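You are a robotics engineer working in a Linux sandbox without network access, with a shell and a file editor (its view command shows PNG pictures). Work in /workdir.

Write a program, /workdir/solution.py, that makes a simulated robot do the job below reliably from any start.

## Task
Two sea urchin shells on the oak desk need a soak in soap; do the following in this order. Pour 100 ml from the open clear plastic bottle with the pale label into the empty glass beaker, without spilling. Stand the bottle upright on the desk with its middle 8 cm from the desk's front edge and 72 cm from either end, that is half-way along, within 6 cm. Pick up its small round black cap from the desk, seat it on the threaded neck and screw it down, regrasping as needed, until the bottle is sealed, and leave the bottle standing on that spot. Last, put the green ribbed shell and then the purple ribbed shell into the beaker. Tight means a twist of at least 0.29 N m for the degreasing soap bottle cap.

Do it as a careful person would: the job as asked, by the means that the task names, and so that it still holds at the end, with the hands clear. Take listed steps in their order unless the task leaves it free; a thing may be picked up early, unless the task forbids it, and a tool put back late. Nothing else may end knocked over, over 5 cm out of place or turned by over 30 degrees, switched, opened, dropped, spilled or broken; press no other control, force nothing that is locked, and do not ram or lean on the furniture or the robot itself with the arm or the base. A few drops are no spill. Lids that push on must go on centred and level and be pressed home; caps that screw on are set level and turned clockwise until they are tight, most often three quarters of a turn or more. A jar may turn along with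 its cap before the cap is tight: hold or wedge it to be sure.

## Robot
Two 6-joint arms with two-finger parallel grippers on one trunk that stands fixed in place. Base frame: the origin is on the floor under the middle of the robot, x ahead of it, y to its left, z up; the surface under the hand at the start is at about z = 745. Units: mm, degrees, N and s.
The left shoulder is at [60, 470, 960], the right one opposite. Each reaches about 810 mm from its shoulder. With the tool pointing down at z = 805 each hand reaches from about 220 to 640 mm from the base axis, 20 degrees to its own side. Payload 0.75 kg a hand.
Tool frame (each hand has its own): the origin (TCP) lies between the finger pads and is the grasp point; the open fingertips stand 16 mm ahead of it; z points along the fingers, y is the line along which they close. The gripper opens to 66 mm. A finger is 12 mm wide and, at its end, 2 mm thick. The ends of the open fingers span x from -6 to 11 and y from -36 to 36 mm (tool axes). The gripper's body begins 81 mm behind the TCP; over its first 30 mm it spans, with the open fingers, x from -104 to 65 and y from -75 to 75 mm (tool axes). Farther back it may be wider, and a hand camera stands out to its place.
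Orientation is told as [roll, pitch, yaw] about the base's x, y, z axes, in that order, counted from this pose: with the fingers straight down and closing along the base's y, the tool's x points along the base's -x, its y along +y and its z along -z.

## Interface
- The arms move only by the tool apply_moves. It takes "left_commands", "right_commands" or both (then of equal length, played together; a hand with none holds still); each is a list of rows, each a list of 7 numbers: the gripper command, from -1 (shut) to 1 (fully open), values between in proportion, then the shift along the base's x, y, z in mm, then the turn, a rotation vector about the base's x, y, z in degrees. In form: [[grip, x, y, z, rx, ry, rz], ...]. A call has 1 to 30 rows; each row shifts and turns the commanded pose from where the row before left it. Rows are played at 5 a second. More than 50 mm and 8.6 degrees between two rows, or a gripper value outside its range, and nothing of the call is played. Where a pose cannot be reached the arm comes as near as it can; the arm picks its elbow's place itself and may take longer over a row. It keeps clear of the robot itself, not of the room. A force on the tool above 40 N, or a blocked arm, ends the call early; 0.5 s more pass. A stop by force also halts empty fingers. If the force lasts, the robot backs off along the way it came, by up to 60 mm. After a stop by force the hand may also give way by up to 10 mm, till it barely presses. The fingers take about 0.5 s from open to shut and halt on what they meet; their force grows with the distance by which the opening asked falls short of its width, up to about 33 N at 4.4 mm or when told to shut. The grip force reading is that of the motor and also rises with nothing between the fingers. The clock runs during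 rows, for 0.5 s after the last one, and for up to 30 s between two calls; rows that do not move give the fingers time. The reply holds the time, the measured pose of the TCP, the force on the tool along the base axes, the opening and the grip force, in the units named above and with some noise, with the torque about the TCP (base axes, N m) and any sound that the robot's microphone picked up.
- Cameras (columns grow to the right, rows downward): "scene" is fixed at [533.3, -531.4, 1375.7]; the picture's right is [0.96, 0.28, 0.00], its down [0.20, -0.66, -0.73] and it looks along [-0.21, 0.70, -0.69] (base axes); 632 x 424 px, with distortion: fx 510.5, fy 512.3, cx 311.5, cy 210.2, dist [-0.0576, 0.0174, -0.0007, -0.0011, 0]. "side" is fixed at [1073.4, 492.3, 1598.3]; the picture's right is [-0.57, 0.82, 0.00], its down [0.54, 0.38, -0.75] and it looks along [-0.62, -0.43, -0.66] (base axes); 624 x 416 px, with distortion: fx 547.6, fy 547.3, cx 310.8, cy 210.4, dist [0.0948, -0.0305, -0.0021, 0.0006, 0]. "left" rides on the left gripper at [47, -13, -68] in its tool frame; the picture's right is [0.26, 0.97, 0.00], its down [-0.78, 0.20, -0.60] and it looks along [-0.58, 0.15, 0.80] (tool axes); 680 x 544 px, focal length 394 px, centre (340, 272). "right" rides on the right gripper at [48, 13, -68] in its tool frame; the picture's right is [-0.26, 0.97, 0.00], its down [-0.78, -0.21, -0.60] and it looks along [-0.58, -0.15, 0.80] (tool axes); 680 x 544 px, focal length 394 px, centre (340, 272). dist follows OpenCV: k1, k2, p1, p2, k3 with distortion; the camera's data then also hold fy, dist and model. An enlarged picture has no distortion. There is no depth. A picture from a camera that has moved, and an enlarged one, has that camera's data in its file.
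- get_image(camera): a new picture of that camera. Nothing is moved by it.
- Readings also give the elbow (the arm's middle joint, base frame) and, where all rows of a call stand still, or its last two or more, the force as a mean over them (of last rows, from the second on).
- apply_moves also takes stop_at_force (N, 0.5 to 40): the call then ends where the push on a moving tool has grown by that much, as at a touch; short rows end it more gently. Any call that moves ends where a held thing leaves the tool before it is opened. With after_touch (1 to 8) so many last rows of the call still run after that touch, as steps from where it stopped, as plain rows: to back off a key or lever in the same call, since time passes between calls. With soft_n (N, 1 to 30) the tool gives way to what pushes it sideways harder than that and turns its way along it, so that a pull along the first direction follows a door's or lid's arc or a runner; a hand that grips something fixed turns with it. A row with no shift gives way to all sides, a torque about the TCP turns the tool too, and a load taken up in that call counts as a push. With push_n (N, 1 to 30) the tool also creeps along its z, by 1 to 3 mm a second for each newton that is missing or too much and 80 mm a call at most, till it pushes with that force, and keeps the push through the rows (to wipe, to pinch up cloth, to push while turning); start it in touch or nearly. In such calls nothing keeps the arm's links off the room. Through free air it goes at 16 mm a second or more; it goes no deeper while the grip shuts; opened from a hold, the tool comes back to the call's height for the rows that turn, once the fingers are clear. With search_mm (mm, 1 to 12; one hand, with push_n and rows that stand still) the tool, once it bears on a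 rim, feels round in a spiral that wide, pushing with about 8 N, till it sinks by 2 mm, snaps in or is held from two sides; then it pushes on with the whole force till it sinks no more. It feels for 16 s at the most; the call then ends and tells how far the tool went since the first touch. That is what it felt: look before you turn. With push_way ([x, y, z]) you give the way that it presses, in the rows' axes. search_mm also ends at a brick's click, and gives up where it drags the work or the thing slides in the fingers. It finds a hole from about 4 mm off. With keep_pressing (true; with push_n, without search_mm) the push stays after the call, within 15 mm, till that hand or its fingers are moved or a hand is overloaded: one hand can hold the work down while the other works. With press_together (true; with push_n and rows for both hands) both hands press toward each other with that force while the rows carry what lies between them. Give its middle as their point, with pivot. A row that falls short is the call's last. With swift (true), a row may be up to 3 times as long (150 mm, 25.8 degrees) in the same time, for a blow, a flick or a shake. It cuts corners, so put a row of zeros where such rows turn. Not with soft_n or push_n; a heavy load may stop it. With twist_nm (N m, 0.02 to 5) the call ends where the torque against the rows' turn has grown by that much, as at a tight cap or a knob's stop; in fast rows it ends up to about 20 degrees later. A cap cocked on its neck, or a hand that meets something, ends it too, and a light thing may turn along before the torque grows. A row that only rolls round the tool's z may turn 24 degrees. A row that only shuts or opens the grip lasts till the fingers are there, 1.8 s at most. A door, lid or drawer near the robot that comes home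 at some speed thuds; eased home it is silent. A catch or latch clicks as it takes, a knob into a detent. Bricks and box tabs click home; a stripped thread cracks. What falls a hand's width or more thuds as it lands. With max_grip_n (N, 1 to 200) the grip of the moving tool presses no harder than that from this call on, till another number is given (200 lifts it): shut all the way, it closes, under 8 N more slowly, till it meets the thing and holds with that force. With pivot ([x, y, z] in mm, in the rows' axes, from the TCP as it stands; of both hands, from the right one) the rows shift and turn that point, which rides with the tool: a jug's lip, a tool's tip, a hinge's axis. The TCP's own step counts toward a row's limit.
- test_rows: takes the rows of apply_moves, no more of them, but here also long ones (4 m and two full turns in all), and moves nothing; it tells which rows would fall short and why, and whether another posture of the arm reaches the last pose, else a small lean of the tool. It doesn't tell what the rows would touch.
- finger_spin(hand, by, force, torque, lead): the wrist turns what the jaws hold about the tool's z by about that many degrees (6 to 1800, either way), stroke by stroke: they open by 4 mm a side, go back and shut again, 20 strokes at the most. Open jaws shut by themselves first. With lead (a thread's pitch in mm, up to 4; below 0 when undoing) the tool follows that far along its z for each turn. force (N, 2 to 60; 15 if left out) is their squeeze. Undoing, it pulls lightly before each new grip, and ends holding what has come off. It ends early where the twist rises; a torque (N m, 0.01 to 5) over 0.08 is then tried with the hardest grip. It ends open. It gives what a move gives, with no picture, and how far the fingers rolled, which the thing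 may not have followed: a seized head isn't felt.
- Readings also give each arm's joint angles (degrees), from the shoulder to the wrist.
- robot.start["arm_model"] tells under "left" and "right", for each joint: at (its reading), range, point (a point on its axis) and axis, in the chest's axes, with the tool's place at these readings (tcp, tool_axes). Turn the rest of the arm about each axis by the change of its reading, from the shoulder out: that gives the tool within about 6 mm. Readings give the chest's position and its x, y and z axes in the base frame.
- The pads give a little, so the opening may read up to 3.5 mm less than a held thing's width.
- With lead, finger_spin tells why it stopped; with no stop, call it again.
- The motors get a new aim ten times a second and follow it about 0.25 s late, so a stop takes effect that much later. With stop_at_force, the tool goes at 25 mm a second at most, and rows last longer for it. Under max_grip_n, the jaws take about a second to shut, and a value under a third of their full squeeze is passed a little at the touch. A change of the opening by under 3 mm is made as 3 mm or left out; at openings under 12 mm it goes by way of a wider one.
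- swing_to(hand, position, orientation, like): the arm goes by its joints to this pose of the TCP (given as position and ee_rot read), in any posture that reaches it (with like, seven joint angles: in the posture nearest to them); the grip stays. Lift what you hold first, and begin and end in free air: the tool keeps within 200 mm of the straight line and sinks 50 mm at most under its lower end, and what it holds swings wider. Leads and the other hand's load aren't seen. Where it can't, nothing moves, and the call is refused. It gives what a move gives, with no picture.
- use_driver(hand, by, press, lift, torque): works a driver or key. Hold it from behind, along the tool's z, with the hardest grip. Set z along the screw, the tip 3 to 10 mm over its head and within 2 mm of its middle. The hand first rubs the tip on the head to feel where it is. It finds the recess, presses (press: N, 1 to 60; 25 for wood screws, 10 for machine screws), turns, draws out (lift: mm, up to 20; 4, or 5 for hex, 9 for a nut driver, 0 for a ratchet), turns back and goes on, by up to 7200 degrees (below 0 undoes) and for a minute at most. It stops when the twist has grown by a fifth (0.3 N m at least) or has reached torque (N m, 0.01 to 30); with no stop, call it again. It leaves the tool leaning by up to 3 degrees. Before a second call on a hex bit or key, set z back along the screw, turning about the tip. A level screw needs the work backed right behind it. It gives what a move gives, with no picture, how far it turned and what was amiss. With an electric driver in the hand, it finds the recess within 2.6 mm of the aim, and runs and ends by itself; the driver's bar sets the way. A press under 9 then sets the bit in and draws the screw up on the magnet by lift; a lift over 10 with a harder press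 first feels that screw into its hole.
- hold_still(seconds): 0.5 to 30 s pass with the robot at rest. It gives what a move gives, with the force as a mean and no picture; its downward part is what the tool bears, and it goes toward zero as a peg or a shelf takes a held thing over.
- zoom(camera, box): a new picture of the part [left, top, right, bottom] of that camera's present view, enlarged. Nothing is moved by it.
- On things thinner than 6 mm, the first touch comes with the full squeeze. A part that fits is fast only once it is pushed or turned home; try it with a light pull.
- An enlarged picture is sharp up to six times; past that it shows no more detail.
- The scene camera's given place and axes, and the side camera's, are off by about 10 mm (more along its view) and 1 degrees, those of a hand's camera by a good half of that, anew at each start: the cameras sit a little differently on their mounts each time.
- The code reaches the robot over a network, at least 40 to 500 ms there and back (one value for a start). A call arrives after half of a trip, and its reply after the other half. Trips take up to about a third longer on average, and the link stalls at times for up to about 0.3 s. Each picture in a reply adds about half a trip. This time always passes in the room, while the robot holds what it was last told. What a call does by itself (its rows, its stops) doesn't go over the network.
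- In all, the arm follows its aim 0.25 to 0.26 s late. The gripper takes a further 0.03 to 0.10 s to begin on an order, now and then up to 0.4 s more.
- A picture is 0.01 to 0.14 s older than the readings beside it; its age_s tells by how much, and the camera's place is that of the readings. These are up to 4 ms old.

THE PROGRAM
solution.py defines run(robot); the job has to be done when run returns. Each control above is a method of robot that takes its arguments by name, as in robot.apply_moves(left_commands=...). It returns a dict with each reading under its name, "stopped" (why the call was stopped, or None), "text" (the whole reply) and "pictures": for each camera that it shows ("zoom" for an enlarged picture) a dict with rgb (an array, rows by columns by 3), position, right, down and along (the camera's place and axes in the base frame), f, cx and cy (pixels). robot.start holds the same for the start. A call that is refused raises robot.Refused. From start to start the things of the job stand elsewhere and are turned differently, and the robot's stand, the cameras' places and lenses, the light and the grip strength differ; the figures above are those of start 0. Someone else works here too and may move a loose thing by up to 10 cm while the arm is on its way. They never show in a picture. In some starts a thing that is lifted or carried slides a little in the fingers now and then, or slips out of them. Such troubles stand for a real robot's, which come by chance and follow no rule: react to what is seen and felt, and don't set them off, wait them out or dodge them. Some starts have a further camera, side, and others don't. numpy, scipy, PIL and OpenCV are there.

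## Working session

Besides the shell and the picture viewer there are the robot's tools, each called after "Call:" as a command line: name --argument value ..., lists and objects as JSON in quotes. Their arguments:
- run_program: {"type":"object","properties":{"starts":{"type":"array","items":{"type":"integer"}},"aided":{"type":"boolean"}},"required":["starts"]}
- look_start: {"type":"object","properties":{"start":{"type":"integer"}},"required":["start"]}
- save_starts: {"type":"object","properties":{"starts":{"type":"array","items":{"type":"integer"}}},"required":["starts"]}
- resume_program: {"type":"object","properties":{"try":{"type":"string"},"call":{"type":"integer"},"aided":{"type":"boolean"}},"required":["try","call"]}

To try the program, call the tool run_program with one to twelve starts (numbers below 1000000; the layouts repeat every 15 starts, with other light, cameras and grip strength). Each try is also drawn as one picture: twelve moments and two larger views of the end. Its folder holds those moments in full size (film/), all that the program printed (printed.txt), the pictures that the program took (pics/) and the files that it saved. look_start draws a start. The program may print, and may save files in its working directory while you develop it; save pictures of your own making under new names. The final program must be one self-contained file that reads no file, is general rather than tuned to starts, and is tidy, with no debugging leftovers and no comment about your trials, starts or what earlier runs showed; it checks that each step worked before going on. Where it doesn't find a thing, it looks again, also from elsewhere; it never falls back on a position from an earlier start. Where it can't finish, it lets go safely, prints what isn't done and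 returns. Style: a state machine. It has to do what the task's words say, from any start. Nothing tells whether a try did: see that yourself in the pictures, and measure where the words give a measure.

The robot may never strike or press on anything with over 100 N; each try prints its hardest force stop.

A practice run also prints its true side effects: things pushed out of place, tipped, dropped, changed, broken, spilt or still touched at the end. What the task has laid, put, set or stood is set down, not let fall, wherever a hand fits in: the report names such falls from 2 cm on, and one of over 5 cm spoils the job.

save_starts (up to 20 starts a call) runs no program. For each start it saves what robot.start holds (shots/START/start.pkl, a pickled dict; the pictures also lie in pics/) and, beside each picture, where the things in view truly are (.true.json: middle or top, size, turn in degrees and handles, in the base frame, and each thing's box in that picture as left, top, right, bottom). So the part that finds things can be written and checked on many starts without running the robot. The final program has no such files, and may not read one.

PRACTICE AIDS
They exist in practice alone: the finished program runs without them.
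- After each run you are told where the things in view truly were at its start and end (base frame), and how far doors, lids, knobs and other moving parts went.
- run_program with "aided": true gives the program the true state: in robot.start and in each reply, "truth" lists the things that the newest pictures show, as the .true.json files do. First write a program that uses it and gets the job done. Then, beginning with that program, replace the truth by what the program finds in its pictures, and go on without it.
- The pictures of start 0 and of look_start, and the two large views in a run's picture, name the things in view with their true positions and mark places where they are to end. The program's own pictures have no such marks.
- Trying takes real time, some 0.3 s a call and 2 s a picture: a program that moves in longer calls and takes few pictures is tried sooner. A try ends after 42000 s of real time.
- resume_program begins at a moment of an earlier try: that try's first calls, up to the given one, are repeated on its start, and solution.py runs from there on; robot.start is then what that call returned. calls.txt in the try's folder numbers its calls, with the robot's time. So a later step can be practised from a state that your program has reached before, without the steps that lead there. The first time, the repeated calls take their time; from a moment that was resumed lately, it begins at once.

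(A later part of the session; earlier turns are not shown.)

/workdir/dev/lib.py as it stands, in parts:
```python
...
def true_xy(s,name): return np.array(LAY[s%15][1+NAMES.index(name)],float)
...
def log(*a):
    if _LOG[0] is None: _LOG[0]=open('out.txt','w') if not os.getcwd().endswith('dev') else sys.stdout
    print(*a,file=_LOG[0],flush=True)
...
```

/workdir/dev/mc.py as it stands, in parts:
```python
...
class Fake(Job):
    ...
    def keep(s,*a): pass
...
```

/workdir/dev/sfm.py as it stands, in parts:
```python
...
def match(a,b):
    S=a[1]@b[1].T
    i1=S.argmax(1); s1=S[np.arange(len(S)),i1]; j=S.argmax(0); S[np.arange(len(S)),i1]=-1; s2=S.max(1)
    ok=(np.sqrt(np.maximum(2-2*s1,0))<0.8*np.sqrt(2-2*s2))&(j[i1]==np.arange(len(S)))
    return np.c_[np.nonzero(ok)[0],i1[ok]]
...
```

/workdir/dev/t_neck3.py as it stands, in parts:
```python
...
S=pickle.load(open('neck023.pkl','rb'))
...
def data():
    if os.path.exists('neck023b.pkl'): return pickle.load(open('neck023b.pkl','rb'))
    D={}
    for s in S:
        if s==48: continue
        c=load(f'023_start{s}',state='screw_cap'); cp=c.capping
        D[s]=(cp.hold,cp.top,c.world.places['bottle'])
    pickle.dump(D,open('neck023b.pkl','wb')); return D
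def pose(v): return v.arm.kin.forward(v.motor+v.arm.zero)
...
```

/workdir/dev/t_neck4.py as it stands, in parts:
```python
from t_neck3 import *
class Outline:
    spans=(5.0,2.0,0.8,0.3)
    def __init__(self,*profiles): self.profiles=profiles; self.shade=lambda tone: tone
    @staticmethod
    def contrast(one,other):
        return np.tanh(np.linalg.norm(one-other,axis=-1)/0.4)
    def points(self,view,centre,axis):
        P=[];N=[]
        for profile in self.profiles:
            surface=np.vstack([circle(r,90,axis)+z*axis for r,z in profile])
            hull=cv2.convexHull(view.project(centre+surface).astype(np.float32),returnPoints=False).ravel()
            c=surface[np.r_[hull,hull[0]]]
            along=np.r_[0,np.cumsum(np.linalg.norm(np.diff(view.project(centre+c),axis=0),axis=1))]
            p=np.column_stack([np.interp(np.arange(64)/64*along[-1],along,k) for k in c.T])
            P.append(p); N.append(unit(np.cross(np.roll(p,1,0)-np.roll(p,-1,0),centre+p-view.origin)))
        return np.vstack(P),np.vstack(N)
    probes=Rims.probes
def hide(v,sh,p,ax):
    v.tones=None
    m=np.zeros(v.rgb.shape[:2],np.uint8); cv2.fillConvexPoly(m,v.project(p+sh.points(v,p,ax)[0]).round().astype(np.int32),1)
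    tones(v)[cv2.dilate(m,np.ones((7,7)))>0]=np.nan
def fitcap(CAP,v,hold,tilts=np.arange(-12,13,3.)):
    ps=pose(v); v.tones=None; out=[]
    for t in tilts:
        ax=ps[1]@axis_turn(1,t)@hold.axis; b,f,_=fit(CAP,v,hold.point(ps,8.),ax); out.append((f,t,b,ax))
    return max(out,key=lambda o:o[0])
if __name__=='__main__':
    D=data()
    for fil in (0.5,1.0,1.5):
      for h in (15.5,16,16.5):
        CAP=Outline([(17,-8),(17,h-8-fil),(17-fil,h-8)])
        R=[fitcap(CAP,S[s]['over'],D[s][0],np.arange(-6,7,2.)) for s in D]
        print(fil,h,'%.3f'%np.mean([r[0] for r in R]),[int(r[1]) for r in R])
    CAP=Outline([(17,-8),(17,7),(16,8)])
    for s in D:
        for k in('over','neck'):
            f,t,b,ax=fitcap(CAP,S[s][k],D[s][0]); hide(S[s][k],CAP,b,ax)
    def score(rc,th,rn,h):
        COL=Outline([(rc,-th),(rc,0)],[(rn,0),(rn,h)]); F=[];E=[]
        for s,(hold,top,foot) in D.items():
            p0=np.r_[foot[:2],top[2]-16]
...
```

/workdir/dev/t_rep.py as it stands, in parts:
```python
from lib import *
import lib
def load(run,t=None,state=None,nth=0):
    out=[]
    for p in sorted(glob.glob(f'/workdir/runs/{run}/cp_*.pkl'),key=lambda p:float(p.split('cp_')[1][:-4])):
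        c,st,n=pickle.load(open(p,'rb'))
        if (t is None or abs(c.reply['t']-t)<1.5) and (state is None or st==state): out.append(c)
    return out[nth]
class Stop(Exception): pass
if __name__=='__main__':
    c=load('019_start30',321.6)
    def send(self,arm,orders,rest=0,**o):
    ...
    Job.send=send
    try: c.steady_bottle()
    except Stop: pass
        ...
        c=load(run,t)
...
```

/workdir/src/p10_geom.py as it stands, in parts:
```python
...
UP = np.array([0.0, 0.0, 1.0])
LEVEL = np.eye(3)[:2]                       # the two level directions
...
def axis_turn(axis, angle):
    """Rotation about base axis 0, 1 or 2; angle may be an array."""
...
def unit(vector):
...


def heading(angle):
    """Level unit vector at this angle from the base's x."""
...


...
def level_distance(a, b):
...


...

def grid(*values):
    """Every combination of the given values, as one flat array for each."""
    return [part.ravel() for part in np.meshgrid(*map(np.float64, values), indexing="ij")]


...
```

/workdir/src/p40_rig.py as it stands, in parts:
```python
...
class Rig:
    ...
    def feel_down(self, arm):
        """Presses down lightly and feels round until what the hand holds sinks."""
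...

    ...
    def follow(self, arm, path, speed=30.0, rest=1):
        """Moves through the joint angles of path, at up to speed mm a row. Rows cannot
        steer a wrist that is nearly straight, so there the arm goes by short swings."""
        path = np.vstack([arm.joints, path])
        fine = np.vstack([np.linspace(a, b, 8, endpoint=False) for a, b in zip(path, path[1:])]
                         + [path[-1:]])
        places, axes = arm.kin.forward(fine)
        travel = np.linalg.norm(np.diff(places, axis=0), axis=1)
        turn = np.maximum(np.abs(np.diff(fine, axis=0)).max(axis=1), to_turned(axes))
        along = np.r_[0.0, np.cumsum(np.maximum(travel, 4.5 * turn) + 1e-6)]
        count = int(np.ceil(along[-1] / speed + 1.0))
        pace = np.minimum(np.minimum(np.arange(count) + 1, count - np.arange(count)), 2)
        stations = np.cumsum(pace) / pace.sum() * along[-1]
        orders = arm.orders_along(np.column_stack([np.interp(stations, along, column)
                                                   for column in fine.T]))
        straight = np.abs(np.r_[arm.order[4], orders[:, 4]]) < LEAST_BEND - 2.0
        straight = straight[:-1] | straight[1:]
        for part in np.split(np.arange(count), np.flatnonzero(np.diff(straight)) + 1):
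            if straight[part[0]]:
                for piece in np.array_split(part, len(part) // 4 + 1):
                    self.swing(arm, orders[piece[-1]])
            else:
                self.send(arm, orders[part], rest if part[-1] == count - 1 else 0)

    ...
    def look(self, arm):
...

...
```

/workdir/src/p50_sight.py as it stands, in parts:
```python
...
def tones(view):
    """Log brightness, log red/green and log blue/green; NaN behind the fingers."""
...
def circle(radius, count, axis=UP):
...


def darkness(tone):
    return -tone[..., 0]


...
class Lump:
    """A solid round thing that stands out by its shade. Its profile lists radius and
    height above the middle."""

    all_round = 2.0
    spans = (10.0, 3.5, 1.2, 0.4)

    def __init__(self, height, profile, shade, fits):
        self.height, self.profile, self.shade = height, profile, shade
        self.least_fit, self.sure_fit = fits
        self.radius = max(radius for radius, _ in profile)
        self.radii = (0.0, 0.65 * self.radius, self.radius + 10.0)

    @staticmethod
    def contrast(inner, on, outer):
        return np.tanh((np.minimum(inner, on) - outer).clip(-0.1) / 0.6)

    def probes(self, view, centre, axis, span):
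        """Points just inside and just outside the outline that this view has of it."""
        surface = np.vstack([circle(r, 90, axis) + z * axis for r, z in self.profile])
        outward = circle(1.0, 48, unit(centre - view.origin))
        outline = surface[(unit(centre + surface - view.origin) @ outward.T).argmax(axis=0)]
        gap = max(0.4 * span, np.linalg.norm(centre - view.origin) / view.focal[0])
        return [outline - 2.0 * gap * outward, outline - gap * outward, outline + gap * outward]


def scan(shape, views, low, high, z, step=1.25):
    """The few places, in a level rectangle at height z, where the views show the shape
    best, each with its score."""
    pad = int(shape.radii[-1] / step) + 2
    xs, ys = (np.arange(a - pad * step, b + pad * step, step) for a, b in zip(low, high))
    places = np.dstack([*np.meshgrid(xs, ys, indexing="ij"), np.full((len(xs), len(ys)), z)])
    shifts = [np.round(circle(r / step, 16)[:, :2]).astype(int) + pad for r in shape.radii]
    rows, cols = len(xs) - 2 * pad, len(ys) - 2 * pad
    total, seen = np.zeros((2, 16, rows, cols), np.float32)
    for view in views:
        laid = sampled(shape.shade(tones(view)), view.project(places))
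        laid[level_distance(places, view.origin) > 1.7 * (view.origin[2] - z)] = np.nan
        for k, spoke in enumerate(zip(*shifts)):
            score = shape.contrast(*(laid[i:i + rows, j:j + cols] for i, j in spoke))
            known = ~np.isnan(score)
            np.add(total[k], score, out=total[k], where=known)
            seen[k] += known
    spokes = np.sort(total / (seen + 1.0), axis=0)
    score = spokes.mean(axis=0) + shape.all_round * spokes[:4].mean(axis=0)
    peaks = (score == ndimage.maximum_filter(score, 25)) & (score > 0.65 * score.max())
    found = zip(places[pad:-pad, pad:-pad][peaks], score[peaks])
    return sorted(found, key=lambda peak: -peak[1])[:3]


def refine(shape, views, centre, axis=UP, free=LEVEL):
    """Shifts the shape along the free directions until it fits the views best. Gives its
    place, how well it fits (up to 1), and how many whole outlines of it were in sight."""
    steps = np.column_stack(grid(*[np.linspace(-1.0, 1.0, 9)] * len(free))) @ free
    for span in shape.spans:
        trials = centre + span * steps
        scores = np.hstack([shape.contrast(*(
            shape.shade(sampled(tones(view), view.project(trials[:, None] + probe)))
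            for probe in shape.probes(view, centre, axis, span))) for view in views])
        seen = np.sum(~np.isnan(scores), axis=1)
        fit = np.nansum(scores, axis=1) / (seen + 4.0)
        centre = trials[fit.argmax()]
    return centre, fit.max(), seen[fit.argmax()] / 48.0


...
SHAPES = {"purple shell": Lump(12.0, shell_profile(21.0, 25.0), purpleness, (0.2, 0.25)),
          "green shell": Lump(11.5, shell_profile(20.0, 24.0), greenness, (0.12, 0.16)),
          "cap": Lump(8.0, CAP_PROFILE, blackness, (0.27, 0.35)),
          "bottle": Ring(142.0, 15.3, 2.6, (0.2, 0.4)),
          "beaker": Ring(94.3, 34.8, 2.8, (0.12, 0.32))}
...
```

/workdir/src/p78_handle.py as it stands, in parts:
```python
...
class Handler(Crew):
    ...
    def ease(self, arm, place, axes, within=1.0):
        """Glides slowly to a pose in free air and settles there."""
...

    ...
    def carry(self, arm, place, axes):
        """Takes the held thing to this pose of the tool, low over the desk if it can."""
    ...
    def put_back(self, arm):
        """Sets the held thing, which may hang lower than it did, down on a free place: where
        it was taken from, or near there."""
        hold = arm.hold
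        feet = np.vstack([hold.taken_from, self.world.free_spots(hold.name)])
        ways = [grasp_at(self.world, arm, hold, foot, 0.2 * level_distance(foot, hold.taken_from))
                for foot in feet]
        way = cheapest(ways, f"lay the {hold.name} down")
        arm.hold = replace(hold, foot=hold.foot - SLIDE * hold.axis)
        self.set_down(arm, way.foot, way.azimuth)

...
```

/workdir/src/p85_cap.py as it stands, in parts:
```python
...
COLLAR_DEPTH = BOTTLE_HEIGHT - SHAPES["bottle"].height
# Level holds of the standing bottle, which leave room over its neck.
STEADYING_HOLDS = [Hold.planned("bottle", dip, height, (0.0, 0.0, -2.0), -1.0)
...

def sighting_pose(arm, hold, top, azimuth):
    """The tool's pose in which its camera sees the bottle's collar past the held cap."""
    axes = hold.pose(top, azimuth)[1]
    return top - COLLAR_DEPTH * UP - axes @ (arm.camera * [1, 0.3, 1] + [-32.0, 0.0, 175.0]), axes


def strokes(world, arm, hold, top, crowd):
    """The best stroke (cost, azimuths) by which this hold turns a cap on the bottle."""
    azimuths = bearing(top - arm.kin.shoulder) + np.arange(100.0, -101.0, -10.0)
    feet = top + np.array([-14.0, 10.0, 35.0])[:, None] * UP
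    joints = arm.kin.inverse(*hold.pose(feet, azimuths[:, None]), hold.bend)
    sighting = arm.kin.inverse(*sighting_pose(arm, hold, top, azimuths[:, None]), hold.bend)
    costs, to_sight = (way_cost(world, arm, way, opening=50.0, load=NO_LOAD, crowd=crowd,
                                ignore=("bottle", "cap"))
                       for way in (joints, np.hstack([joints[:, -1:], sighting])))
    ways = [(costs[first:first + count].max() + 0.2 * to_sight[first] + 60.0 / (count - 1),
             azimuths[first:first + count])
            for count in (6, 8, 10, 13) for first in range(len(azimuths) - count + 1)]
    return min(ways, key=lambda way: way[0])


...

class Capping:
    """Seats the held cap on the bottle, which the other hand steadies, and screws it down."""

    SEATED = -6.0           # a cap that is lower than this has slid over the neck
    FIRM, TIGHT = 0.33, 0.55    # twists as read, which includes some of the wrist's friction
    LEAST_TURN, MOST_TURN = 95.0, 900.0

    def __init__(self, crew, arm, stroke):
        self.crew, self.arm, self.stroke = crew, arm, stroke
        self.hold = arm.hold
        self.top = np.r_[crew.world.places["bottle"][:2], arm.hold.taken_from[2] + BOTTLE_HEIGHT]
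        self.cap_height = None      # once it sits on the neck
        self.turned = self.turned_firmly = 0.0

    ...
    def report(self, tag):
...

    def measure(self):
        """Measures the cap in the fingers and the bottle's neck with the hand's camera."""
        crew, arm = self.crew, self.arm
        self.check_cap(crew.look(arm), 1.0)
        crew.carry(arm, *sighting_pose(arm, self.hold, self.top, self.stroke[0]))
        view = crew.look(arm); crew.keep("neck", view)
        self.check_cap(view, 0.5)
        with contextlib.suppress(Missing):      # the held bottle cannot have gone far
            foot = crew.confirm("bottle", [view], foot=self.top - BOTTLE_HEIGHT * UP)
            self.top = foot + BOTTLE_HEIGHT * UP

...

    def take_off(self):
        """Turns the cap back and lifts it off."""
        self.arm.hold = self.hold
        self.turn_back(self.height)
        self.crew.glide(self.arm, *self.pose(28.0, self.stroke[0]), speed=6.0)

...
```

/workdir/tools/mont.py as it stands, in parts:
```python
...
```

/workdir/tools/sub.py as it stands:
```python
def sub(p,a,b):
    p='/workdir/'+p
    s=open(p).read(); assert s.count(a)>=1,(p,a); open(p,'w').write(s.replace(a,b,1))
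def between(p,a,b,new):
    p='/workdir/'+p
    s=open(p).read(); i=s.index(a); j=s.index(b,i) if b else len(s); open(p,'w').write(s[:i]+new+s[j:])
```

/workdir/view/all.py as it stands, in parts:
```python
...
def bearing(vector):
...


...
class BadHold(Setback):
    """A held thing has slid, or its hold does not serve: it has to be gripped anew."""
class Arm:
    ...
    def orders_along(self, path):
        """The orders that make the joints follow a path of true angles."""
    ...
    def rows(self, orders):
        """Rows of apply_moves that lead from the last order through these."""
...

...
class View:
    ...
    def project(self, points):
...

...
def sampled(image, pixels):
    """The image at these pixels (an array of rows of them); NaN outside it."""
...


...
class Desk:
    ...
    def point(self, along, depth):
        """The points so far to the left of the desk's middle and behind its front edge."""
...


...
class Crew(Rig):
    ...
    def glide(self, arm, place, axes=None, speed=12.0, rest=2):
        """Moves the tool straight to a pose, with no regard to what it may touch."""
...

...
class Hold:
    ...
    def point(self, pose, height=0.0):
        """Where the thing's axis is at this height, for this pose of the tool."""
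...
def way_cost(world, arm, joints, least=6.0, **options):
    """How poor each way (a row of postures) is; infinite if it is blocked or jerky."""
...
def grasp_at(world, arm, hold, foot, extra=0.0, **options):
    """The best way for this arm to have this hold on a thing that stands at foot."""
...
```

View /workdir/view/m.png

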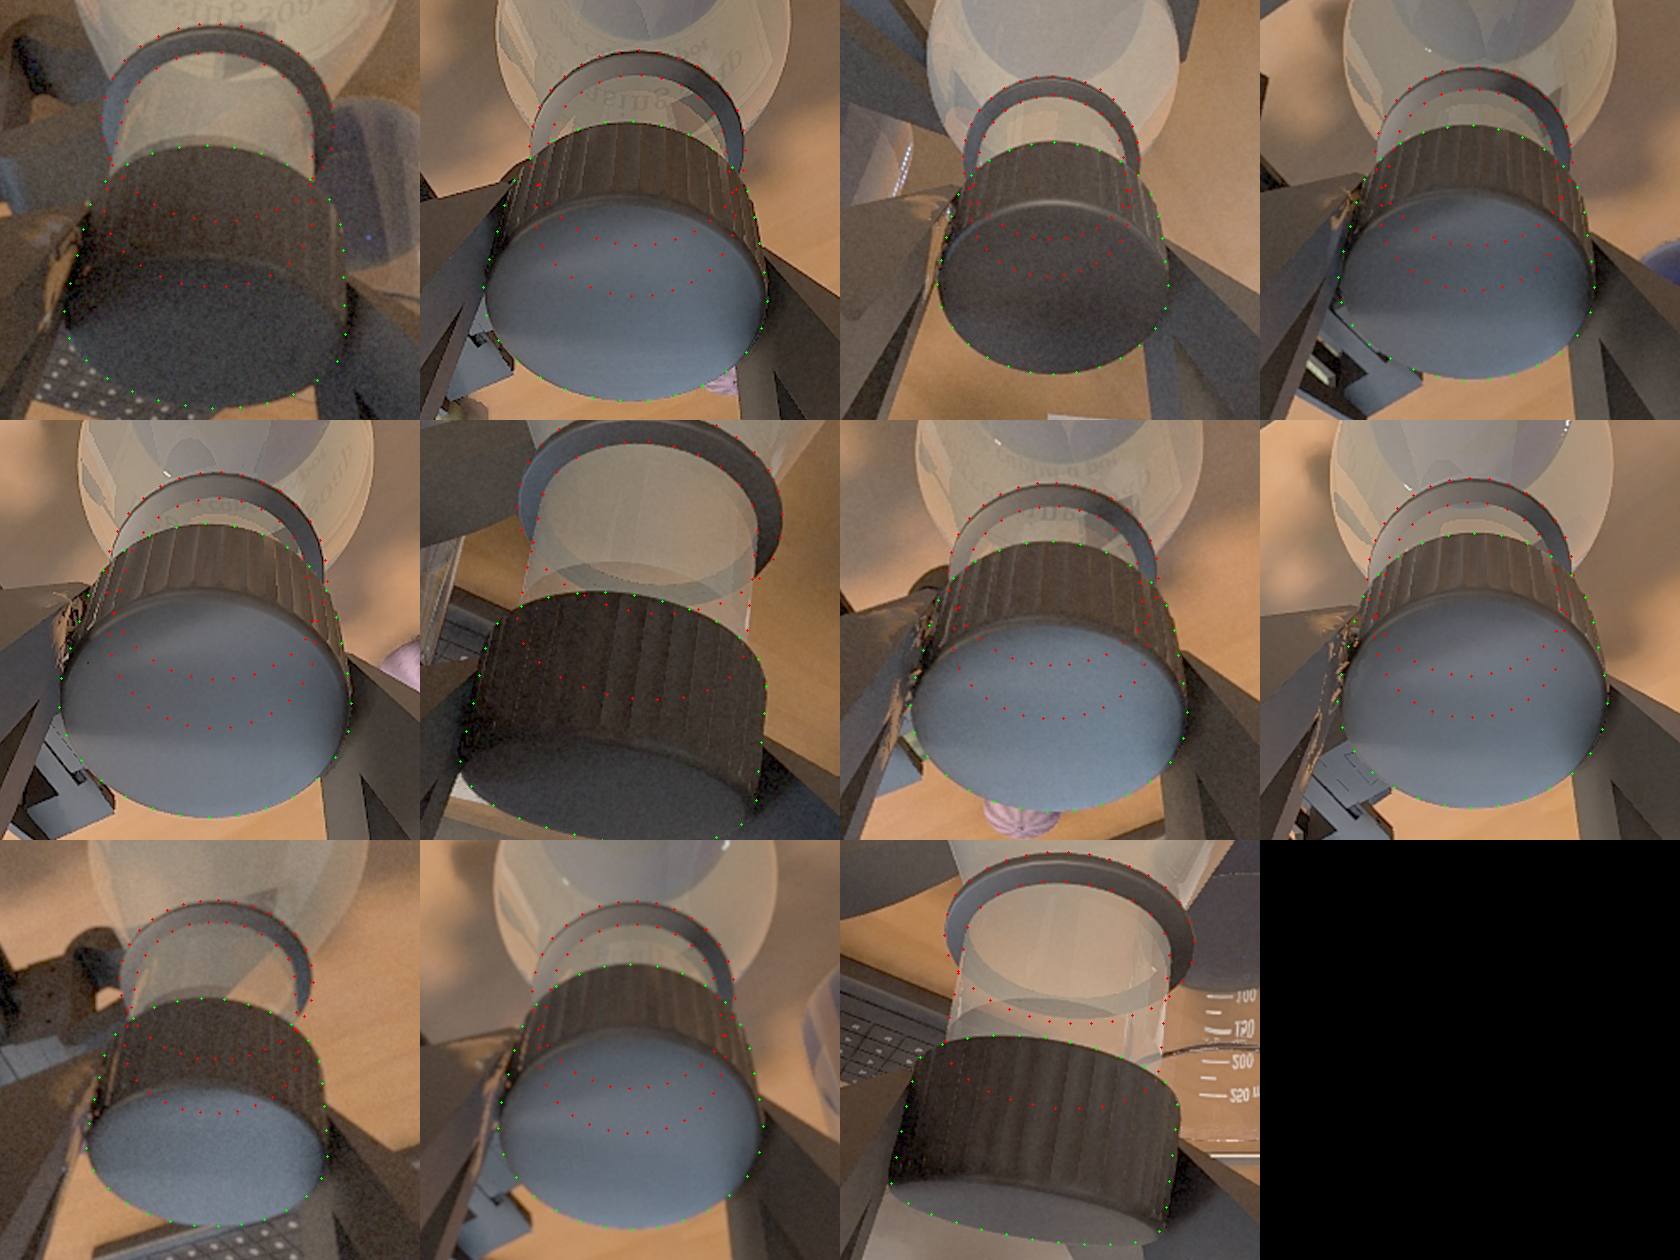

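```bash
cd /workdir && cat > /tmp/e.py <<'EOF'
from sub import *
sub('src/p10_geom.py','''def grid(*values):''','''def resampled(rows, along, stations):
    """The rows, which lie at the places along, interpolated at the stations."""
    return np.column_stack([np.interp(stations, along, column) for column in rows.T])


def grid(*values):''')
sub('src/p40_rig.py','''        orders = arm.orders_along(np.column_stack([np.interp(stations, along, column)
                                                   for column in fine.T]))''','''        orders = arm.orders_along(resampled(fine, along, stations))''')
sub('src/p50_sight.py','''def darkness(tone):''','''def revolved(profile, axis):
    """Points on a round surface; the profile lists radius and height along the axis."""
    return np.vstack([circle(radius, 90, axis) + height * axis for radius, height in profile])


def darkness(tone):''')
sub('src/p50_sight.py','''    """A solid round thing that stands out by its shade. Its profile lists radius and
    height above the middle."""''','''    """A solid round thing that stands out by its shade."""''')
sub('src/p50_sight.py','''        surface = np.vstack([circle(r, 90, axis) + z * axis for r, z in self.profile])''','''        surface = revolved(self.profile, axis)''')
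sub('src/p50_sight.py','''def scan(shape''','''class Outline:
    """A round thing of convex parts. From near by it is measured by its edges, whichever
    side of them is the darker."""

    def __init__(self, *profiles):
        self.profiles, self.shade = profiles, np.asarray

    @staticmethod
    def contrast(one_side, other_side):
        return np.tanh(np.linalg.norm(one_side - other_side, axis=-1) / 0.4)

    def edges(self, view, centre, axis):
        """For each part, evenly spaced points on the outline that this view has of it."""
        for profile in self.profiles:
            surface = revolved(profile, axis)
            pixels = view.project(centre + surface).astype(np.float32)
            hull = cv2.convexHull(pixels, returnPoints=False).ravel()
            hull = np.r_[hull, hull[0]]
            along = np.r_[0.0, np.cumsum(np.linalg.norm(np.diff(pixels[hull], axis=0), axis=1))]
            yield resampled(surface[hull], along, np.arange(64) / 64.0 * along[-1])

    def probes(self, view, centre, axis, span):
        edges = np.array(list(self.edges(view, centre, axis)))
        across = unit(np.cross(np.gradient(edges, axis=1), centre + edges - view.origin))
        gap = max(0.18 * span, np.linalg.norm(centre - view.origin) / view.focal[0])
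        return [np.vstack(edges + side * gap * across) for side in (-1.0, 1.0)]

    def fit(self, view, centre, axis, reach):
        """Its place, looked for within reach of centre, and how well it fits there. Its
        size in the picture tells its distance."""
        sight = unit(centre - view.origin)
        across = circle(1.0, 4, sight)[:2]
        centre = refine(self, [view], centre, axis, across, (reach, 0.4 * reach))[0]
        free = np.vstack([across, 4.0 * sight])
        return refine(self, [view], centre, axis, free, (1.5, 0.7, 0.3))[:2]

    def hide(self, view, centre, axis):
        """Leaves what it covers out of further fits in this view."""
        for edge in self.edges(view, centre, axis):
            corners = view.project(centre + 1.05 * edge).round().astype(np.int32)
            cv2.fillConvexPoly(tones(view), corners, (np.nan,) * 3)


def scan(shape''')
sub('src/p50_sight.py','''axis=UP, free=LEVEL):
    """Shifts''','''axis=UP, free=LEVEL, spans=None):
    """Shifts''')
sub('src/p50_sight.py','''    for span in shape.spans:''','''    for span in spans or shape.spans:''')
sub('src/p85_cap.py','''# Level holds of''','''CAP_OUTLINE = Outline([(17.0, -7.8), (17.0, 7.0), (16.0, 8.0)])
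NECK_OUTLINE = Outline([(17.0, -1.3), (17.0, 0.0)], [(14.0, 0.0), (14.0, 16.5)])
# Level holds of''')
between('src/p85_cap.py','def sighting_pose','def strokes','')
between('src/p85_cap.py','    sighting = arm.kin','            for count in (6','''    costs = way_cost(world, arm, joints, opening=50.0, load=NO_LOAD, crowd=crowd,
                     ignore=("bottle", "cap"))
    ways = [(costs[first:first + count].max() + 60.0 / (count - 1), azimuths[first:first + count])
''')
sub('src/p85_cap.py','''class Capping:''','''def cap_in_hand(view, pose, hold):
    """Where the hand's own view shows the middle of the held cap, and by how much it has
    swivelled between the pads."""
    expected = hold.point(pose, SHAPES["cap"].height)
    fits = []
    for swivel, reach in itertools.product((0, -2, 2, -5, 5, -9, 9, -16, 16, -25, 25), (2.0, 10.0)):
        axis = pose[1] @ axis_turn(1, swivel) @ hold.axis
        middle, fit = CAP_OUTLINE.fit(view, expected, axis, reach)
        unlikely = 0.003 * abs(swivel) + 0.006 * np.linalg.norm(middle - expected)
        fits.append((fit - unlikely, middle, swivel))
    return max(fits, key=lambda fit: fit[0])[1:]


class Capping:''')
sub('src/p85_cap.py','''    SEATED = -6.0           # a cap that is lower than this has slid over the neck
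''','''    SEATED = -7.0           # a cap that is lower than this has slid over the neck
    AIM_SHORT = 0.5         # the arm yields outward as it bears down
''')
between('src/p85_cap.py','    def measure(self):','    def take_off','''    def measure_cap(self):
        """Notes how the cap sits in the fingers; gives the picture, with the cap left out."""
        view, hold, (place, axes) = self.crew.look(self.arm), self.hold, self.arm.pose
        self.crew.keep("cap%d" % self.crew.robot.count, view)
        middle, swivel = cap_in_hand(view, (place, axes), hold)
        log("cap in hand", (middle - hold.point((place, axes), 8.0)) @ axes, swivel)
        hold.upright = hold.upright @ axis_turn(1, -swivel)
        hold.foot = (middle - place) @ axes - SHAPES["cap"].height * hold.axis
        if (np.linalg.norm(hold.foot - self.as_taken.foot) > 6.0
                or hold.axis @ self.as_taken.axis < 0.98):
            hold.upright, hold.foot = self.as_taken.upright, self.as_taken.foot
            raise BadHold("the cap has slid in the fingers")
        CAP_OUTLINE.hide(view, middle, axes @ hold.axis)
        return view

    def line_up(self):
        """Brings the cap closely over the neck, measuring both in the same pictures."""
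        arm, azimuth = self.arm, self.stroke[0]
        self.measure_cap()
        for height in (9.0, 4.0, 3.5, 3.0):
            self.crew.ease(arm, *self.pose(height, azimuth), within=0.15 * height)
            collar, fit = NECK_OUTLINE.fit(self.measure_cap(), self.top - COLLAR_DEPTH * UP, UP, 6.0)
            log("neck", collar + COLLAR_DEPTH * UP - self.top, "%.2f" % fit)
            if fit > 0.45:
                self.top = collar + COLLAR_DEPTH * UP - self.AIM_SHORT * heading(azimuth)
            self.report("over")
            if self.height < 6.0 and level_distance(self.hold.point(arm.pose), self.top) < 0.6:
                return

    def lower(self):
        """Lowers the cap, and tells whether it has slid over the neck and still sits in the
        fingers as it did. If it bears on the rim, the hand feels for the way."""
        crew, arm, azimuth = self.crew, self.arm, self.stroke[0]
        crew.glide(arm, *self.pose(-9.0, azimuth), speed=2.5, rest=3)
        self.report("first")
        if self.height < -5.0:
            crew.glide(arm, *self.pose(-15.0, azimuth), speed=2.5, rest=3)
            self.report("seated")
        if self.height > self.SEATED:
            crew.feel_down(arm)
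            self.report("searched")
        view = crew.look(arm); crew.keep("down%d" % crew.robot.count, view)
        middle, swivel = cap_in_hand(view, arm.pose, self.hold)
        log("cap down", middle - 8.0 * UP - self.top, swivel)
        return (middle - self.top)[2] - SHAPES["cap"].height < self.SEATED + 1.0 and abs(swivel) < 10

    def seat(self):
        """Sets the cap on the neck."""
        self.measure_cap()
        self.crew.carry(self.arm, *self.pose(32.0, self.stroke[0]))
        for _ in range(3):
            self.line_up()
            if self.lower():
                self.arm.hold, self.cap_height = None, self.height
                return
            self.take_off()
        raise BadHold("the cap does not slide over the neck")

''')
sub('src/p85_cap.py','''        self.hold = arm.hold
''','''        self.hold, self.as_taken = arm.hold, replace(arm.hold)
''')
sub('src/p85_cap.py','self.pose(28.0, self.stroke[0])','self.pose(32.0, self.stroke[0])')
sub('src/p78_handle.py','''        ways = [grasp_at(self.world, arm, hold, foot, 0.2 * level_distance(foot, hold.taken_from))
                for foot in feet]''','''        ways = [grasp_at(self.world, arm, hold, foot, 0.2 * level_distance(foot, hold.taken_from),
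                         crowd=self.world.crowd(arm)) for foot in feet]''')
EOF
PYTHONPATH=tools python /tmp/e.py; cd dev; cat > t_neck6.py <<'EOF'
from t_neck3 import *
import time
D=data()
for s,(hold,top,foot) in D.items():
    rng=np.random.default_rng(s); print(s,end=' ')
    for key in ('over','neck','tight'):
        v=S[s][key]; ps=pose(v); v.tones=None; t0=time.time()
        m0,t=cap_in_hand(v,ps,hold); E=[]; dt=time.time()-t0
        for k in range(4):
            d=unit(rng.normal(0,1,3)*[1,0,1])*11; h=replace(hold,foot=hold.foot+d); m,_=cap_in_hand(v,ps,h); E.append(np.linalg.norm(m-m0))
        print(key,((m0-hold.point(ps,8.))@ps[1]).round(1),t,np.round(E).astype(int),end=' ')
    v=S[s]['over']; ps=pose(v); m0,t=cap_in_hand(v,ps,hold); CAP_OUTLINE.hide(v,m0,ps[1]@axis_turn(1,t)@hold.axis); p0=np.r_[foot[:2],top[2]-16]
    R=[NECK_OUTLINE.fit(v,p0+rng.normal(0,2.5,3),UP,6.) for k in range(20)]; P=np.array([r[0] for r in R]); med=np.median(P,0)
    print('\n   neck',med-p0,'off',(m0-8*UP-med)@axis_turn(2,hold.azimuth(ps[1])),np.sort(level_distance(P,med))[-3:],np.sort([r[1] for r in R])[[0,1,10]],'%.1fs'%dt)
EOF
python t_neck6.py
```

```text
45 over [ 0.4  0.2 -0.6] 0 [2 0 2 0] neck [ 0.2 -0.2 -0.2] 0 [0 0 0 0] tight [-0.7 -0.9 -1.5] 0 [0 0 0 3] 
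   neck [-0.92  1.11  1.26] off [ 0.39  1.09 20.15] [0.13 0.14 0.22] [0.79 0.79 0.79] 0.4s
46 over [-0.6 -0.8  0.2] 0 [0 1 0 3] neck [-0.6 -0.8  0.2] 0 [0 4 0 3] tight [-1.1 -0.  -0.2] 0 [7 0 2 8] 
   neck [ 1.79 -0.7   0.61] off [-0.35 -0.9  19.95] [0.06 0.06 0.1 ] [0.77 0.77 0.77] 0.4s
47 over [ 0.4 -0.1 -0.2] 0 [1 0 0 0] neck [-0.2 -0.1 -0.4] 0 [0 0 0 0] tight [-0.8 -0.1  0. ] -2 [4 0 4 4] 
   neck [ 0.68  1.81 -3.75] off [-1.88  0.44 25.87] [0.13 0.14 0.16] [0.89 0.89 0.89] 0.4s
49 over [ 0.4 -0.6 -1.8] 2 [0 0 0 0] neck [ 0.2  0.1 -1.2] 0 [0 0 2 2] tight [-2.4 -0.2 -5.7] 0 [5 5 1 0] 
   neck [ 0.1  -0.25  2.27] off [-1.68 -0.47 20.54] [0.12 0.12 0.16] [0.73 0.73 0.73] 0.4s
50 over [ 0.5 -0.3 -0.6] 0 [0 0 0 0] neck [ 0.7 -0.5 -0.5] 0 [0 0 0 0] tight [-4.   0.9 -4.8] 0 [1 0 4 0] 
   neck [ 0.87 -1.2   1.15] off [-1.79 -0.76 20.1 ] [0.1  0.12 3.5 ] [0.32 0.78 0.78] 0.4s
51 over [ 0.4 -0.5 -1.9] 0 [1 0 0 1] neck [ 0.6 -0.4 -1.7] 0 [0 1 0 0] tight [-5.4  0.3 -6.4] -2 [11 11 11  2] 
   neck [-0.81  2.09  2.31] off [ 0.74 -0.09 21.12] [0.11 0.13 0.13] [0.78 0.78 0.78] 0.4s
52 over [-0.1 -0.3 -0.5] 0 [0 0 0 0] neck [ 0.1 -0.1  0.1] -2 [0 0 0 0] tight [-0.4 -0.4 -1.2] 0 [0 0 0 2] 
   neck [ 0.92 -1.53  1.29] off [-2.33 -0.26 19.15] [0.13 0.16 0.16] [0.77 0.78 0.78] 0.5s
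53 over [-1.1  0.   0.7] 2 [0 0 0 0] neck [-0.8 -0.2  0.1] 0 [1 0 0 0] tight [-1.  -0.4  0.5] -2 [ 0 13  0  0] 
   neck [ 3.79 -1.34  0.87] off [-0.79  0.26 19.97] [0.09 0.1  7.28] [0.36 0.71 0.72] 0.4s
54 over [ 0.2 -0.1 -0.4] 0 [2 0 1 1] neck [ 0.4  0.2 -0.3] 0 [0 1 1 0] tight [-0.9 -1.8 -2.9] 0 [5 0 2 0] 
   neck [-0.68 -1.07 -0.21] off [-0.79  0.18 23.32] [0.15 0.16 0.25] [0.7 0.7 0.7] 0.4s
55 over [ 0.9  0.1 -1.2] 0 [0 0 0 0] neck [ 0.9  0.3 -1.6] -2 [10  0  9 10] tight [-1.   0.8 -2. ] 0 [1 0 0 3] 
   neck [0.68 0.36 1.01] off [-0.96 -0.24 20.87] [0.1  0.14 0.18] [0.66 0.66 0.66] 0.4s
56 over [ 0.3 -0.1 -0.6] 5 [ 3  0 12  1] neck [ 0.3 -0.2 -0.6] 5 [7 7 4 0] tight [-0.3 -0.2 -0.1] 2 [ 0  0  2 10] 
   neck [1.92 0.68 1.02] off [ 0.28 -0.26 21.66] [0.15 0.19 0.19] [0.67 0.67 0.67] 0.3s
```

```bash
cd /workdir && cat > /tmp/e.py <<'EOF'
from sub import *
between('src/p85_cap.py','    def lower(self):','        crew.glide(arm, *self.pose(-9.0','''    def wall_brightness(self, view):
        """How bright the view is where the lower half of the cap's wall should be."""
        edge = self.hold.point(self.arm.pose)
        wall = edge + 17.0 * heading(bearing(view.origin - edge) + np.arange(-45.0, 46.0, 3.0))
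        return np.nanmean(sampled(tones(view), view.project([wall + 3 * UP, wall + 6 * UP]))[..., 0])

    def lower(self):
        """Lowers the cap, and tells whether it has slid over the neck, rather than given
        way in the fingers. If it bears on the rim, the hand feels for the way."""
        crew, arm, azimuth = self.crew, self.arm, self.stroke[0]
        dark = self.wall_brightness(crew.look(arm))
''')
between('src/p85_cap.py','        middle, swivel = cap_in_hand(view, arm.pose, self.hold)','    def seat','''        _, swivel = cap_in_hand(view, arm.pose, self.hold)
        log("cap down", _ - 8.0 * UP - self.top, swivel, "wall %.2f %.2f" % (dark, self.wall_brightness(view)))
        return (self.height < self.SEATED and abs(swivel) < 10.0
                and self.wall_brightness(view) < dark + 0.3)

''')
EOF
PYTHONPATH=tools python /tmp/e.py; cd dev; cat > t_neck7.py <<'EOF'
from t_neck3 import *
D=data()
def wb(v,edge):
    wall = edge + 17.0 * heading(bearing(v.origin - edge) + np.arange(-45.0, 46.0, 3.0))
    return np.nanmean(sampled(tones(v), v.project([wall + 3 * UP, wall + 6 * UP]))[..., 0])
for s,(hold,top,foot) in D.items():
    v=S[s]['over']; ps=pose(v); v.tones=None; m0,t=cap_in_hand(v,ps,hold)
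    print(s,np.array([wb(v,m0-(8+d)*UP) for d in (0,2,4,6,8,10,12)]))
EOF
python t_neck7.py; cd ..; for s in 45 49; do echo == $s; grep -v '^edge\|^desk' runs/023_start$s/out.txt | sed -n '/## take_bottle/,$p' | grep -v '^[0-9]\|^turned' | cut -c1-170 | awk -v s=$s '(s==45 && /## take_shell/){p=1} (s==49 && NR==1){p=1} (s==49 && /## stand_b/){p=0} p'; done
```

```text
45 [3.42 3.47 3.89 4.27 4.43 4.43 4.44]
46 [3.37 3.39 3.88 4.31 4.31 4.27 4.22]
47 [3.62 3.67 4.14 4.53 4.64 4.62 4.59]
49 [3.37 3.4  3.82 4.12 4.22 4.18 4.11]
50 [3.61 3.61 3.99 4.19 4.31 4.23 4.11]
51 [2.96 2.98 3.63 4.24 4.37 4.42 4.4 ]
52 [3.5  3.51 3.99 4.25 4.37 4.28 4.08]
53 [3.68 3.7  4.06 4.25 4.37 4.33 4.22]
54 [3.3  3.3  3.8  4.17 4.38 4.4  4.39]
55 [3.35 3.4  3.87 4.2  4.36 4.32 4.27]
56 [3.23 3.59 3.89 4.54 4.62 4.71 4.72]
== 45
## take_shell call 310 t 601
shell way green shell right 29.09730084725316 [ 0.  0. -1.] [346.99 -35.6  742.5 ]
spot green shell 1 [ 451.93 -164.25  754.4 ] 0.68 0.20 1.0
confirm green shell 1 [ 0.07 -0.68 -0.14] 0.21 1.0
confirm green shell 1 [-0.07 -0.67  0.  ] 0.22 1.0
confirm green shell 1 [-0.11 -0.16 -0.12] 0.16 1.0
squeeze green shell 38.1 6.3
in hand less planned [-0.93 -0.   -1.64]
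## pass_shell call 328 t 634
touched at -6.0 [0.89 0.86 0.4 ] [ -8.7 -15.4   9.9]
## take_shell call 341 t 657
shell way green shell left 14.078685019263414 [-0.14  0.   -0.99] None
spot beaker 1 [627.4   96.25 837.65] 0.22 0.46 1.0
spot green shell 1 [348.39 -36.61 754.  ] 0.85 0.22 1.0
confirm green shell 1 [-1.33  1.79 -2.17] 0.16 1.0
confirm green shell 1 [-2.12  3.15  0.  ] 0.21 1.0
confirm green shell 1 [ 0.31 -0.5   0.57] 0.18 1.0
squeeze green shell 58.3 4.8
SETBACK in take_shell: the green shell is not between the fingers
spot green shell 1 [347.34 -33.56 754.  ] 0.66 0.22 1.0
## take_shell call 381 t 748
shell way green shell left 14.019506483056652 [-0.14  0.   -0.99] None
spot beaker 1 [627.    96.65 837.65] 0.21 0.47 1.0
spot green shell 1 [348.17 -36.36 754.  ] 0.83 0.22 1.0
confirm green shell 1 [-0.61  1.93 -1.78] 0.16 1.0
confirm green shell 1 [-1.73  2.8   0.  ] 0.22 1.0
confirm green shell 1 [-0.14 -0.28  0.1 ] 0.18 1.0
squeeze green shell 38.4 6.9
in hand less planned [ 0.87 -0.   -0.54]
## drop_shell call 413 t 809
in hand green shell [ 0.12 -1.65 -0.  ] 0.13 0.6
confirm beaker 1 [0.3 0.7 0. ] 0.36 0.7
confirm beaker 1 [-2.5  1.5  0. ] 0.34 0.8
## check_shell call 440 t 854
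afloat green shell 0.5208333333333334
## take_shell call 443 t 860
shell way purple shell right 31.43474334310108 [-0.28  0.   -0.96] [368.2  -14.39 742.5 ]
spot purple shell 1 [525.4  -80.98 754.5 ] 1.05 0.35 1.0
confirm purple shell 1 [ 0.67 -0.86  0.23] 0.35 1.0
confirm purple shell 1 [-0.25 -0.85  0.  ] 0.33 1.0
confirm purple shell 1 [0.73 0.28 0.98] 0.31 1.0
squeeze purple shell 41.9 7.7
in hand less planned [ 1.92  0.   -0.1 ]
## pass_shell call 463 t 900
touched at -6.0 [ 1.39  2.47 -0.08] [ -9.4 -14.5   7.9]
## take_shell call 475 t 922
shell way purple shell left 13.734022341145664 [-0.14  0.   -0.99] None
spot beaker 1 [627.2   96.5  837.65] 0.21 0.56 1.0
spot purple shell 1 [368.92 -12.66 754.5 ] 1.06 0.35 1.0
confirm purple shell 1 [ 0.89  1.91 -0.62] 0.33 1.0
confirm purple shell 1 [0.4  2.15 0.  ] 0.36 1.0
confirm purple shell 1 [-0.04 -0.57  0.35] 0.34 1.0
squeeze purple shell 40.3 3.6
in hand less planned [-1.51 -0.   -3.54]
## drop_shell call 508 t 986
in hand purple shell [ 1.25 -0.95  0.  ] 0.14 0.6
confirm beaker 1 [0.8 0.3 0. ] 0.36 0.7
confirm beaker 1 [-2.8  2.2  0. ] 0.36 0.8
## check_shell call 535 t 1031
afloat purple shell 0.3541666666666667
## inspect call 541 t 1042
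spot bottle 1 [485.69  79.08 897.8 ] 1.30 0.55 1.0
END
== 49
## take_bottle call 49 t 111
spot beaker 1 [525.65 135.85 838.92] 0.17 0.47 1.0
spot beaker 1 [576.9  148.65 838.92] 0.11 0.19 1.0
spot beaker 1 [599.25 105.1  838.92] 0.11 0.15 1.0
spot bottle 1 [438.55 251.65 886.42] 0.31 0.52 1.0
confirm bottle 1 [ 0.26 -0.75 -2.07] 0.62 1.0
confirm bottle 2 [ 0.7 -1.1 -1.8] 0.60 2.0
confirm bottle 1 [-0.56 -0.18  0.63] 0.64 1.0
squeeze bottle 53.8 25.0
in hand less planned [ 1.09 -0.   -0.79]
## aim_bottle call 69 t 150
spot bottle 1 [570.17 227.65 921.45] 0.22 0.44 1.0
watcher sees bottle [0.4  1.25 0.  ]
spot beaker 1 [577.1   48.65 838.92] 0.09 0.13 1.0
spot beaker 1 [576.7  115.8  838.92] 0.09 0.11 1.0
spot beaker 1 [607.85   7.   838.92] 0.08 0.14 1.0
spot beaker 1 [578.45  35.3  838.92] 0.11 0.13 1.0
spot beaker 1 [589.4  115.8  838.92] 0.11 0.12 1.0
spot beaker 1 [595.25  61.7  838.92] 0.09 0.14 1.0
spot beaker 2 [577.75  20.7  838.92] 0.10 0.12 2.0
spot beaker 2 [577.8   73.95 838.92] 0.10 0.12 2.0
spot beaker 2 [605.3  129.65 838.92] 0.09 0.14 1.8
watcher sees [79.65 -6.2   0.  ]
SETBACK in aim_bottle: the beaker is no longer where it was
spot beaker 1 [526.2  137.2  838.32] 0.14 0.33 1.0
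spot beaker 1 [575.15  13.35 838.32] 0.09 0.15 1.0
## aim_bottle call 86 t 188
spot bottle 1 [570.64 229.34 919.49] 0.18 0.46 1.0
watcher sees bottle [1.25 0.65 0.  ]
spot beaker 1 [608.3   49.05 838.32] 0.11 0.12 1.0
spot beaker 1 [578.9   35.   838.32] 0.11 0.15 1.0
spot beaker 1 [590.15 102.6  838.32] 0.10 0.17 1.0
spot beaker 1 [577.65  60.35 838.32] 0.10 0.12 1.0
spot beaker 1 [588.8  142.4  838.32] 0.09 0.16 1.0
spot beaker 1 [606.9   21.65 838.32] 0.09 0.13 1.0
spot beaker 2 [579.6   21.1  838.32] 0.11 0.14 2.0
spot beaker 2 [577.65  75.05 838.32] 0.11 0.15 2.0
spot beaker 2 [607.6   48.65 838.32] 0.10 0.12 2.0
watcher sees [ 51.45 -62.15   0.  ]
SETBACK in aim_bottle: the beaker is no longer where it was
spot beaker 1 [526.55 136.9  838.32] 0.14 0.33 1.0
spot beaker 1 [576.5   39.1  838.32] 0.11 0.15 1.0
## aim_bottle call 102 t 222
spot bottle 1 [571.02 229.5  919.56] 0.17 0.49 1.0
watcher sees bottle [1.05 0.65 0.  ]
spot beaker 1 [526.5  136.5  838.32] 0.13 0.28 1.0
spot beaker 1 [595.3  149.2  838.32] 0.11 0.18 1.0
spot beaker 1 [602.1   27.4  838.32] 0.09 0.19 0.5
spot beaker 1 [597.35 164.3  838.32] 0.12 0.17 1.0
spot beaker 1 [593.15 123.65 838.32] 0.11 0.16 0.9
spot beaker 1 [526.2  136.3  838.32] 0.11 0.27 1.0
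spot beaker 2 [526.5  136.5  838.32] 0.16 0.28 2.0
spot beaker 2 [597.95 163.4  838.32] 0.11 0.12 2.0
watcher sees [-0.05 -0.4   0.  ]
confirm beaker 1 [0.2 0.3 0. ] 0.46 1.0
## pour call 119 t 249
first gush 90.0 [0, 0, 0, 0, 0, 0, 0, 0, 0, 0, 0, 0, 0, 0, 37, 52, 51]
tip 90.0 7.5 93.5 3 [87, 94, 92, 92]
tip 93.9 7.5 91.9 1 [105, 106]
end read 104.41200000000009
```

```bash
cd /workdir/dev && cat > t_stat.py <<'EOF'
from lib import *
import re
R=collections.defaultdict(list)
for f in sorted(sum([glob.glob(f'/workdir/runs/{b}_*/out.txt') for b in sys.argv[1:]],[])):
    s=int(f.split('start')[1].split('/')[0])
    for l in open(f):
        m=re.match(r'spot beaker (\d+) \[(.*)\] (\S+) (\S+) (\S+)',l)
        if m:
            p=np.array(m[2].split(),float); ok=np.linalg.norm(p[:2]-true_xy(s,'beaker'))<18
            R['spot',min(int(m[1]),4),ok].append((float(m[4]),float(m[3]),s))
        m=re.match(r'confirm ([a-z ]+) (\d+) \[(.*)\] (\S+) (\S+)',l)
        if m: R['confirm '+m[1],1,True].append((float(m[4]),float(m[5]),s))
for k in sorted(R): v=sorted(R[k],reverse=not k[2]); print(k[:2],bool(k[2]),len(v),'median',v[len(v)//2][0],v[:7])
EOF
python t_stat.py 021 023; sed -n 74,88p ../runs/023_start49/calls.txt | cut -c1-100; ls ../runs/023_start49/pics | sed -n 1,200p | grep png | tr '\n' ' ' | cut -c1-900
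```

```text
('confirm beaker', 1) True 86 median 0.36 [(0.22, 0.9, 54), (0.24, 0.9, 43), (0.25, 0.9, 54), (0.26, 0.8, 43), (0.26, 0.8, 49), (0.26, 0.8, 50), (0.26, 0.8, 54)]
('confirm bottle', 1) True 153 median 0.55 [(0.14, 1.0, 52), (0.16, 1.0, 50), (0.17, 1.0, 46), (0.19, 1.0, 55), (0.22, 1.0, 48), (0.22, 1.0, 48), (0.22, 1.0, 49)]
('confirm cap', 1) True 60 median 0.45 [(0.29, 1.0, 54), (0.32, 1.0, 54), (0.35, 1.0, 41), (0.36, 1.0, 34), (0.37, 1.0, 40), (0.37, 2.0, 54), (0.38, 1.0, 43)]
('confirm green shell', 1) True 63 median 0.21 [(0.0, 1.0, 41), (0.01, 1.0, 51), (0.16, 1.0, 45), (0.16, 1.0, 45), (0.16, 1.0, 45), (0.16, 1.0, 53), (0.17, 1.0, 34)]
('confirm purple shell', 1) True 49 median 0.44 [(0.0, 1.0, 37), (0.26, 1.0, 52), (0.29, 1.0, 47), (0.29, 1.0, 54), (0.3, 1.0, 43), (0.31, 1.0, 45), (0.33, 1.0, 45)]
('spot', 1) False 91 median 0.18 [(0.34, 0.12, 43), (0.31, 0.11, 44), (0.3, 0.14, 53), (0.3, 0.12, 43), (0.3, 0.11, 43), (0.29, 0.12, 51), (0.27, 0.16, 43)]
('spot', 1) True 117 median 0.43 [(0.24, 0.09, 38), (0.24, 0.14, 52), (0.25, 0.1, 38), (0.25, 0.13, 43), (0.26, 0.1, 54), (0.27, 0.11, 43), (0.27, 0.11, 49)]
('spot', 2) False 9 median 0.14 [(0.26, 0.12, 43), (0.17, 0.12, 43), (0.15, 0.11, 49), (0.14, 0.11, 49), (0.14, 0.09, 49), (0.12, 0.11, 49), (0.12, 0.1, 49)]
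('spot', 2) True 2 median 0.28 [(0.26, 0.16, 43), (0.28, 0.16, 49)]
('spot', 4) True 24 median 0.25 [(0.12, 0.13, 39), (0.12, 0.14, 54), (0.14, 0.1, 36), (0.19, 0.22, 42), (0.2, 0.11, 51), (0.22, 0.13, 38), (0.22, 0.14, 34)]
74 163.5 s apply_moves
75 163.6 s get_image
76 163.8 s zoom
77 166.4 s apply_moves
78 166.5 s get_image
79 168.5 s apply_moves
80 168.6 s get_image
81 170.1 s apply_moves
82 175.9 s apply_moves
83 181.3 s apply_moves
84 181.5 s get_image
85 186.8 s apply_moves
86 187.9 s hold_still
87 189.7 s apply_moves
88 191.1 s apply_moves
000_left.png 000_right.png 000_scene.png 000_side.png 006_left.png 009_left.png 011_left.png 014_left.png 016_left.png 019_left.png 021_left.png 024_left.png 027_left.png 030_left.png 034_right.png 036_right.png 039_right.png 041_right.png 044_right.png 046_right.png 049_right.png 051_right.png 054_right.png 057_right.png 061_left.png 066_left.png 069_left.png 076_left.png 080_left.png 086_left.png 092_left.png 095_right.png 096_zoom.png 098_right.png 100_right.png 105_right.png 111_left.png 114_right.png 115_zoom.png 117_right.png 119_right.png 124_right.png 129_left.png 131_right.png 132_zoom.png 134_right.png 137_right.png 139_left.png 140_right.png 141_zoom.png 145_right.png 147_zoom.png 149_zoom.png 151_zoom.png 153_zoom.png 155_zoom.png 157_zoom.png 159_zoom.png 161_zoom.png 163_zoom.png 166_zoom.png 168_zoom.png 170_zoom.png 172_zoom.png 174_zoom.png 176_zoom.png 178_zoom.png 180_
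```

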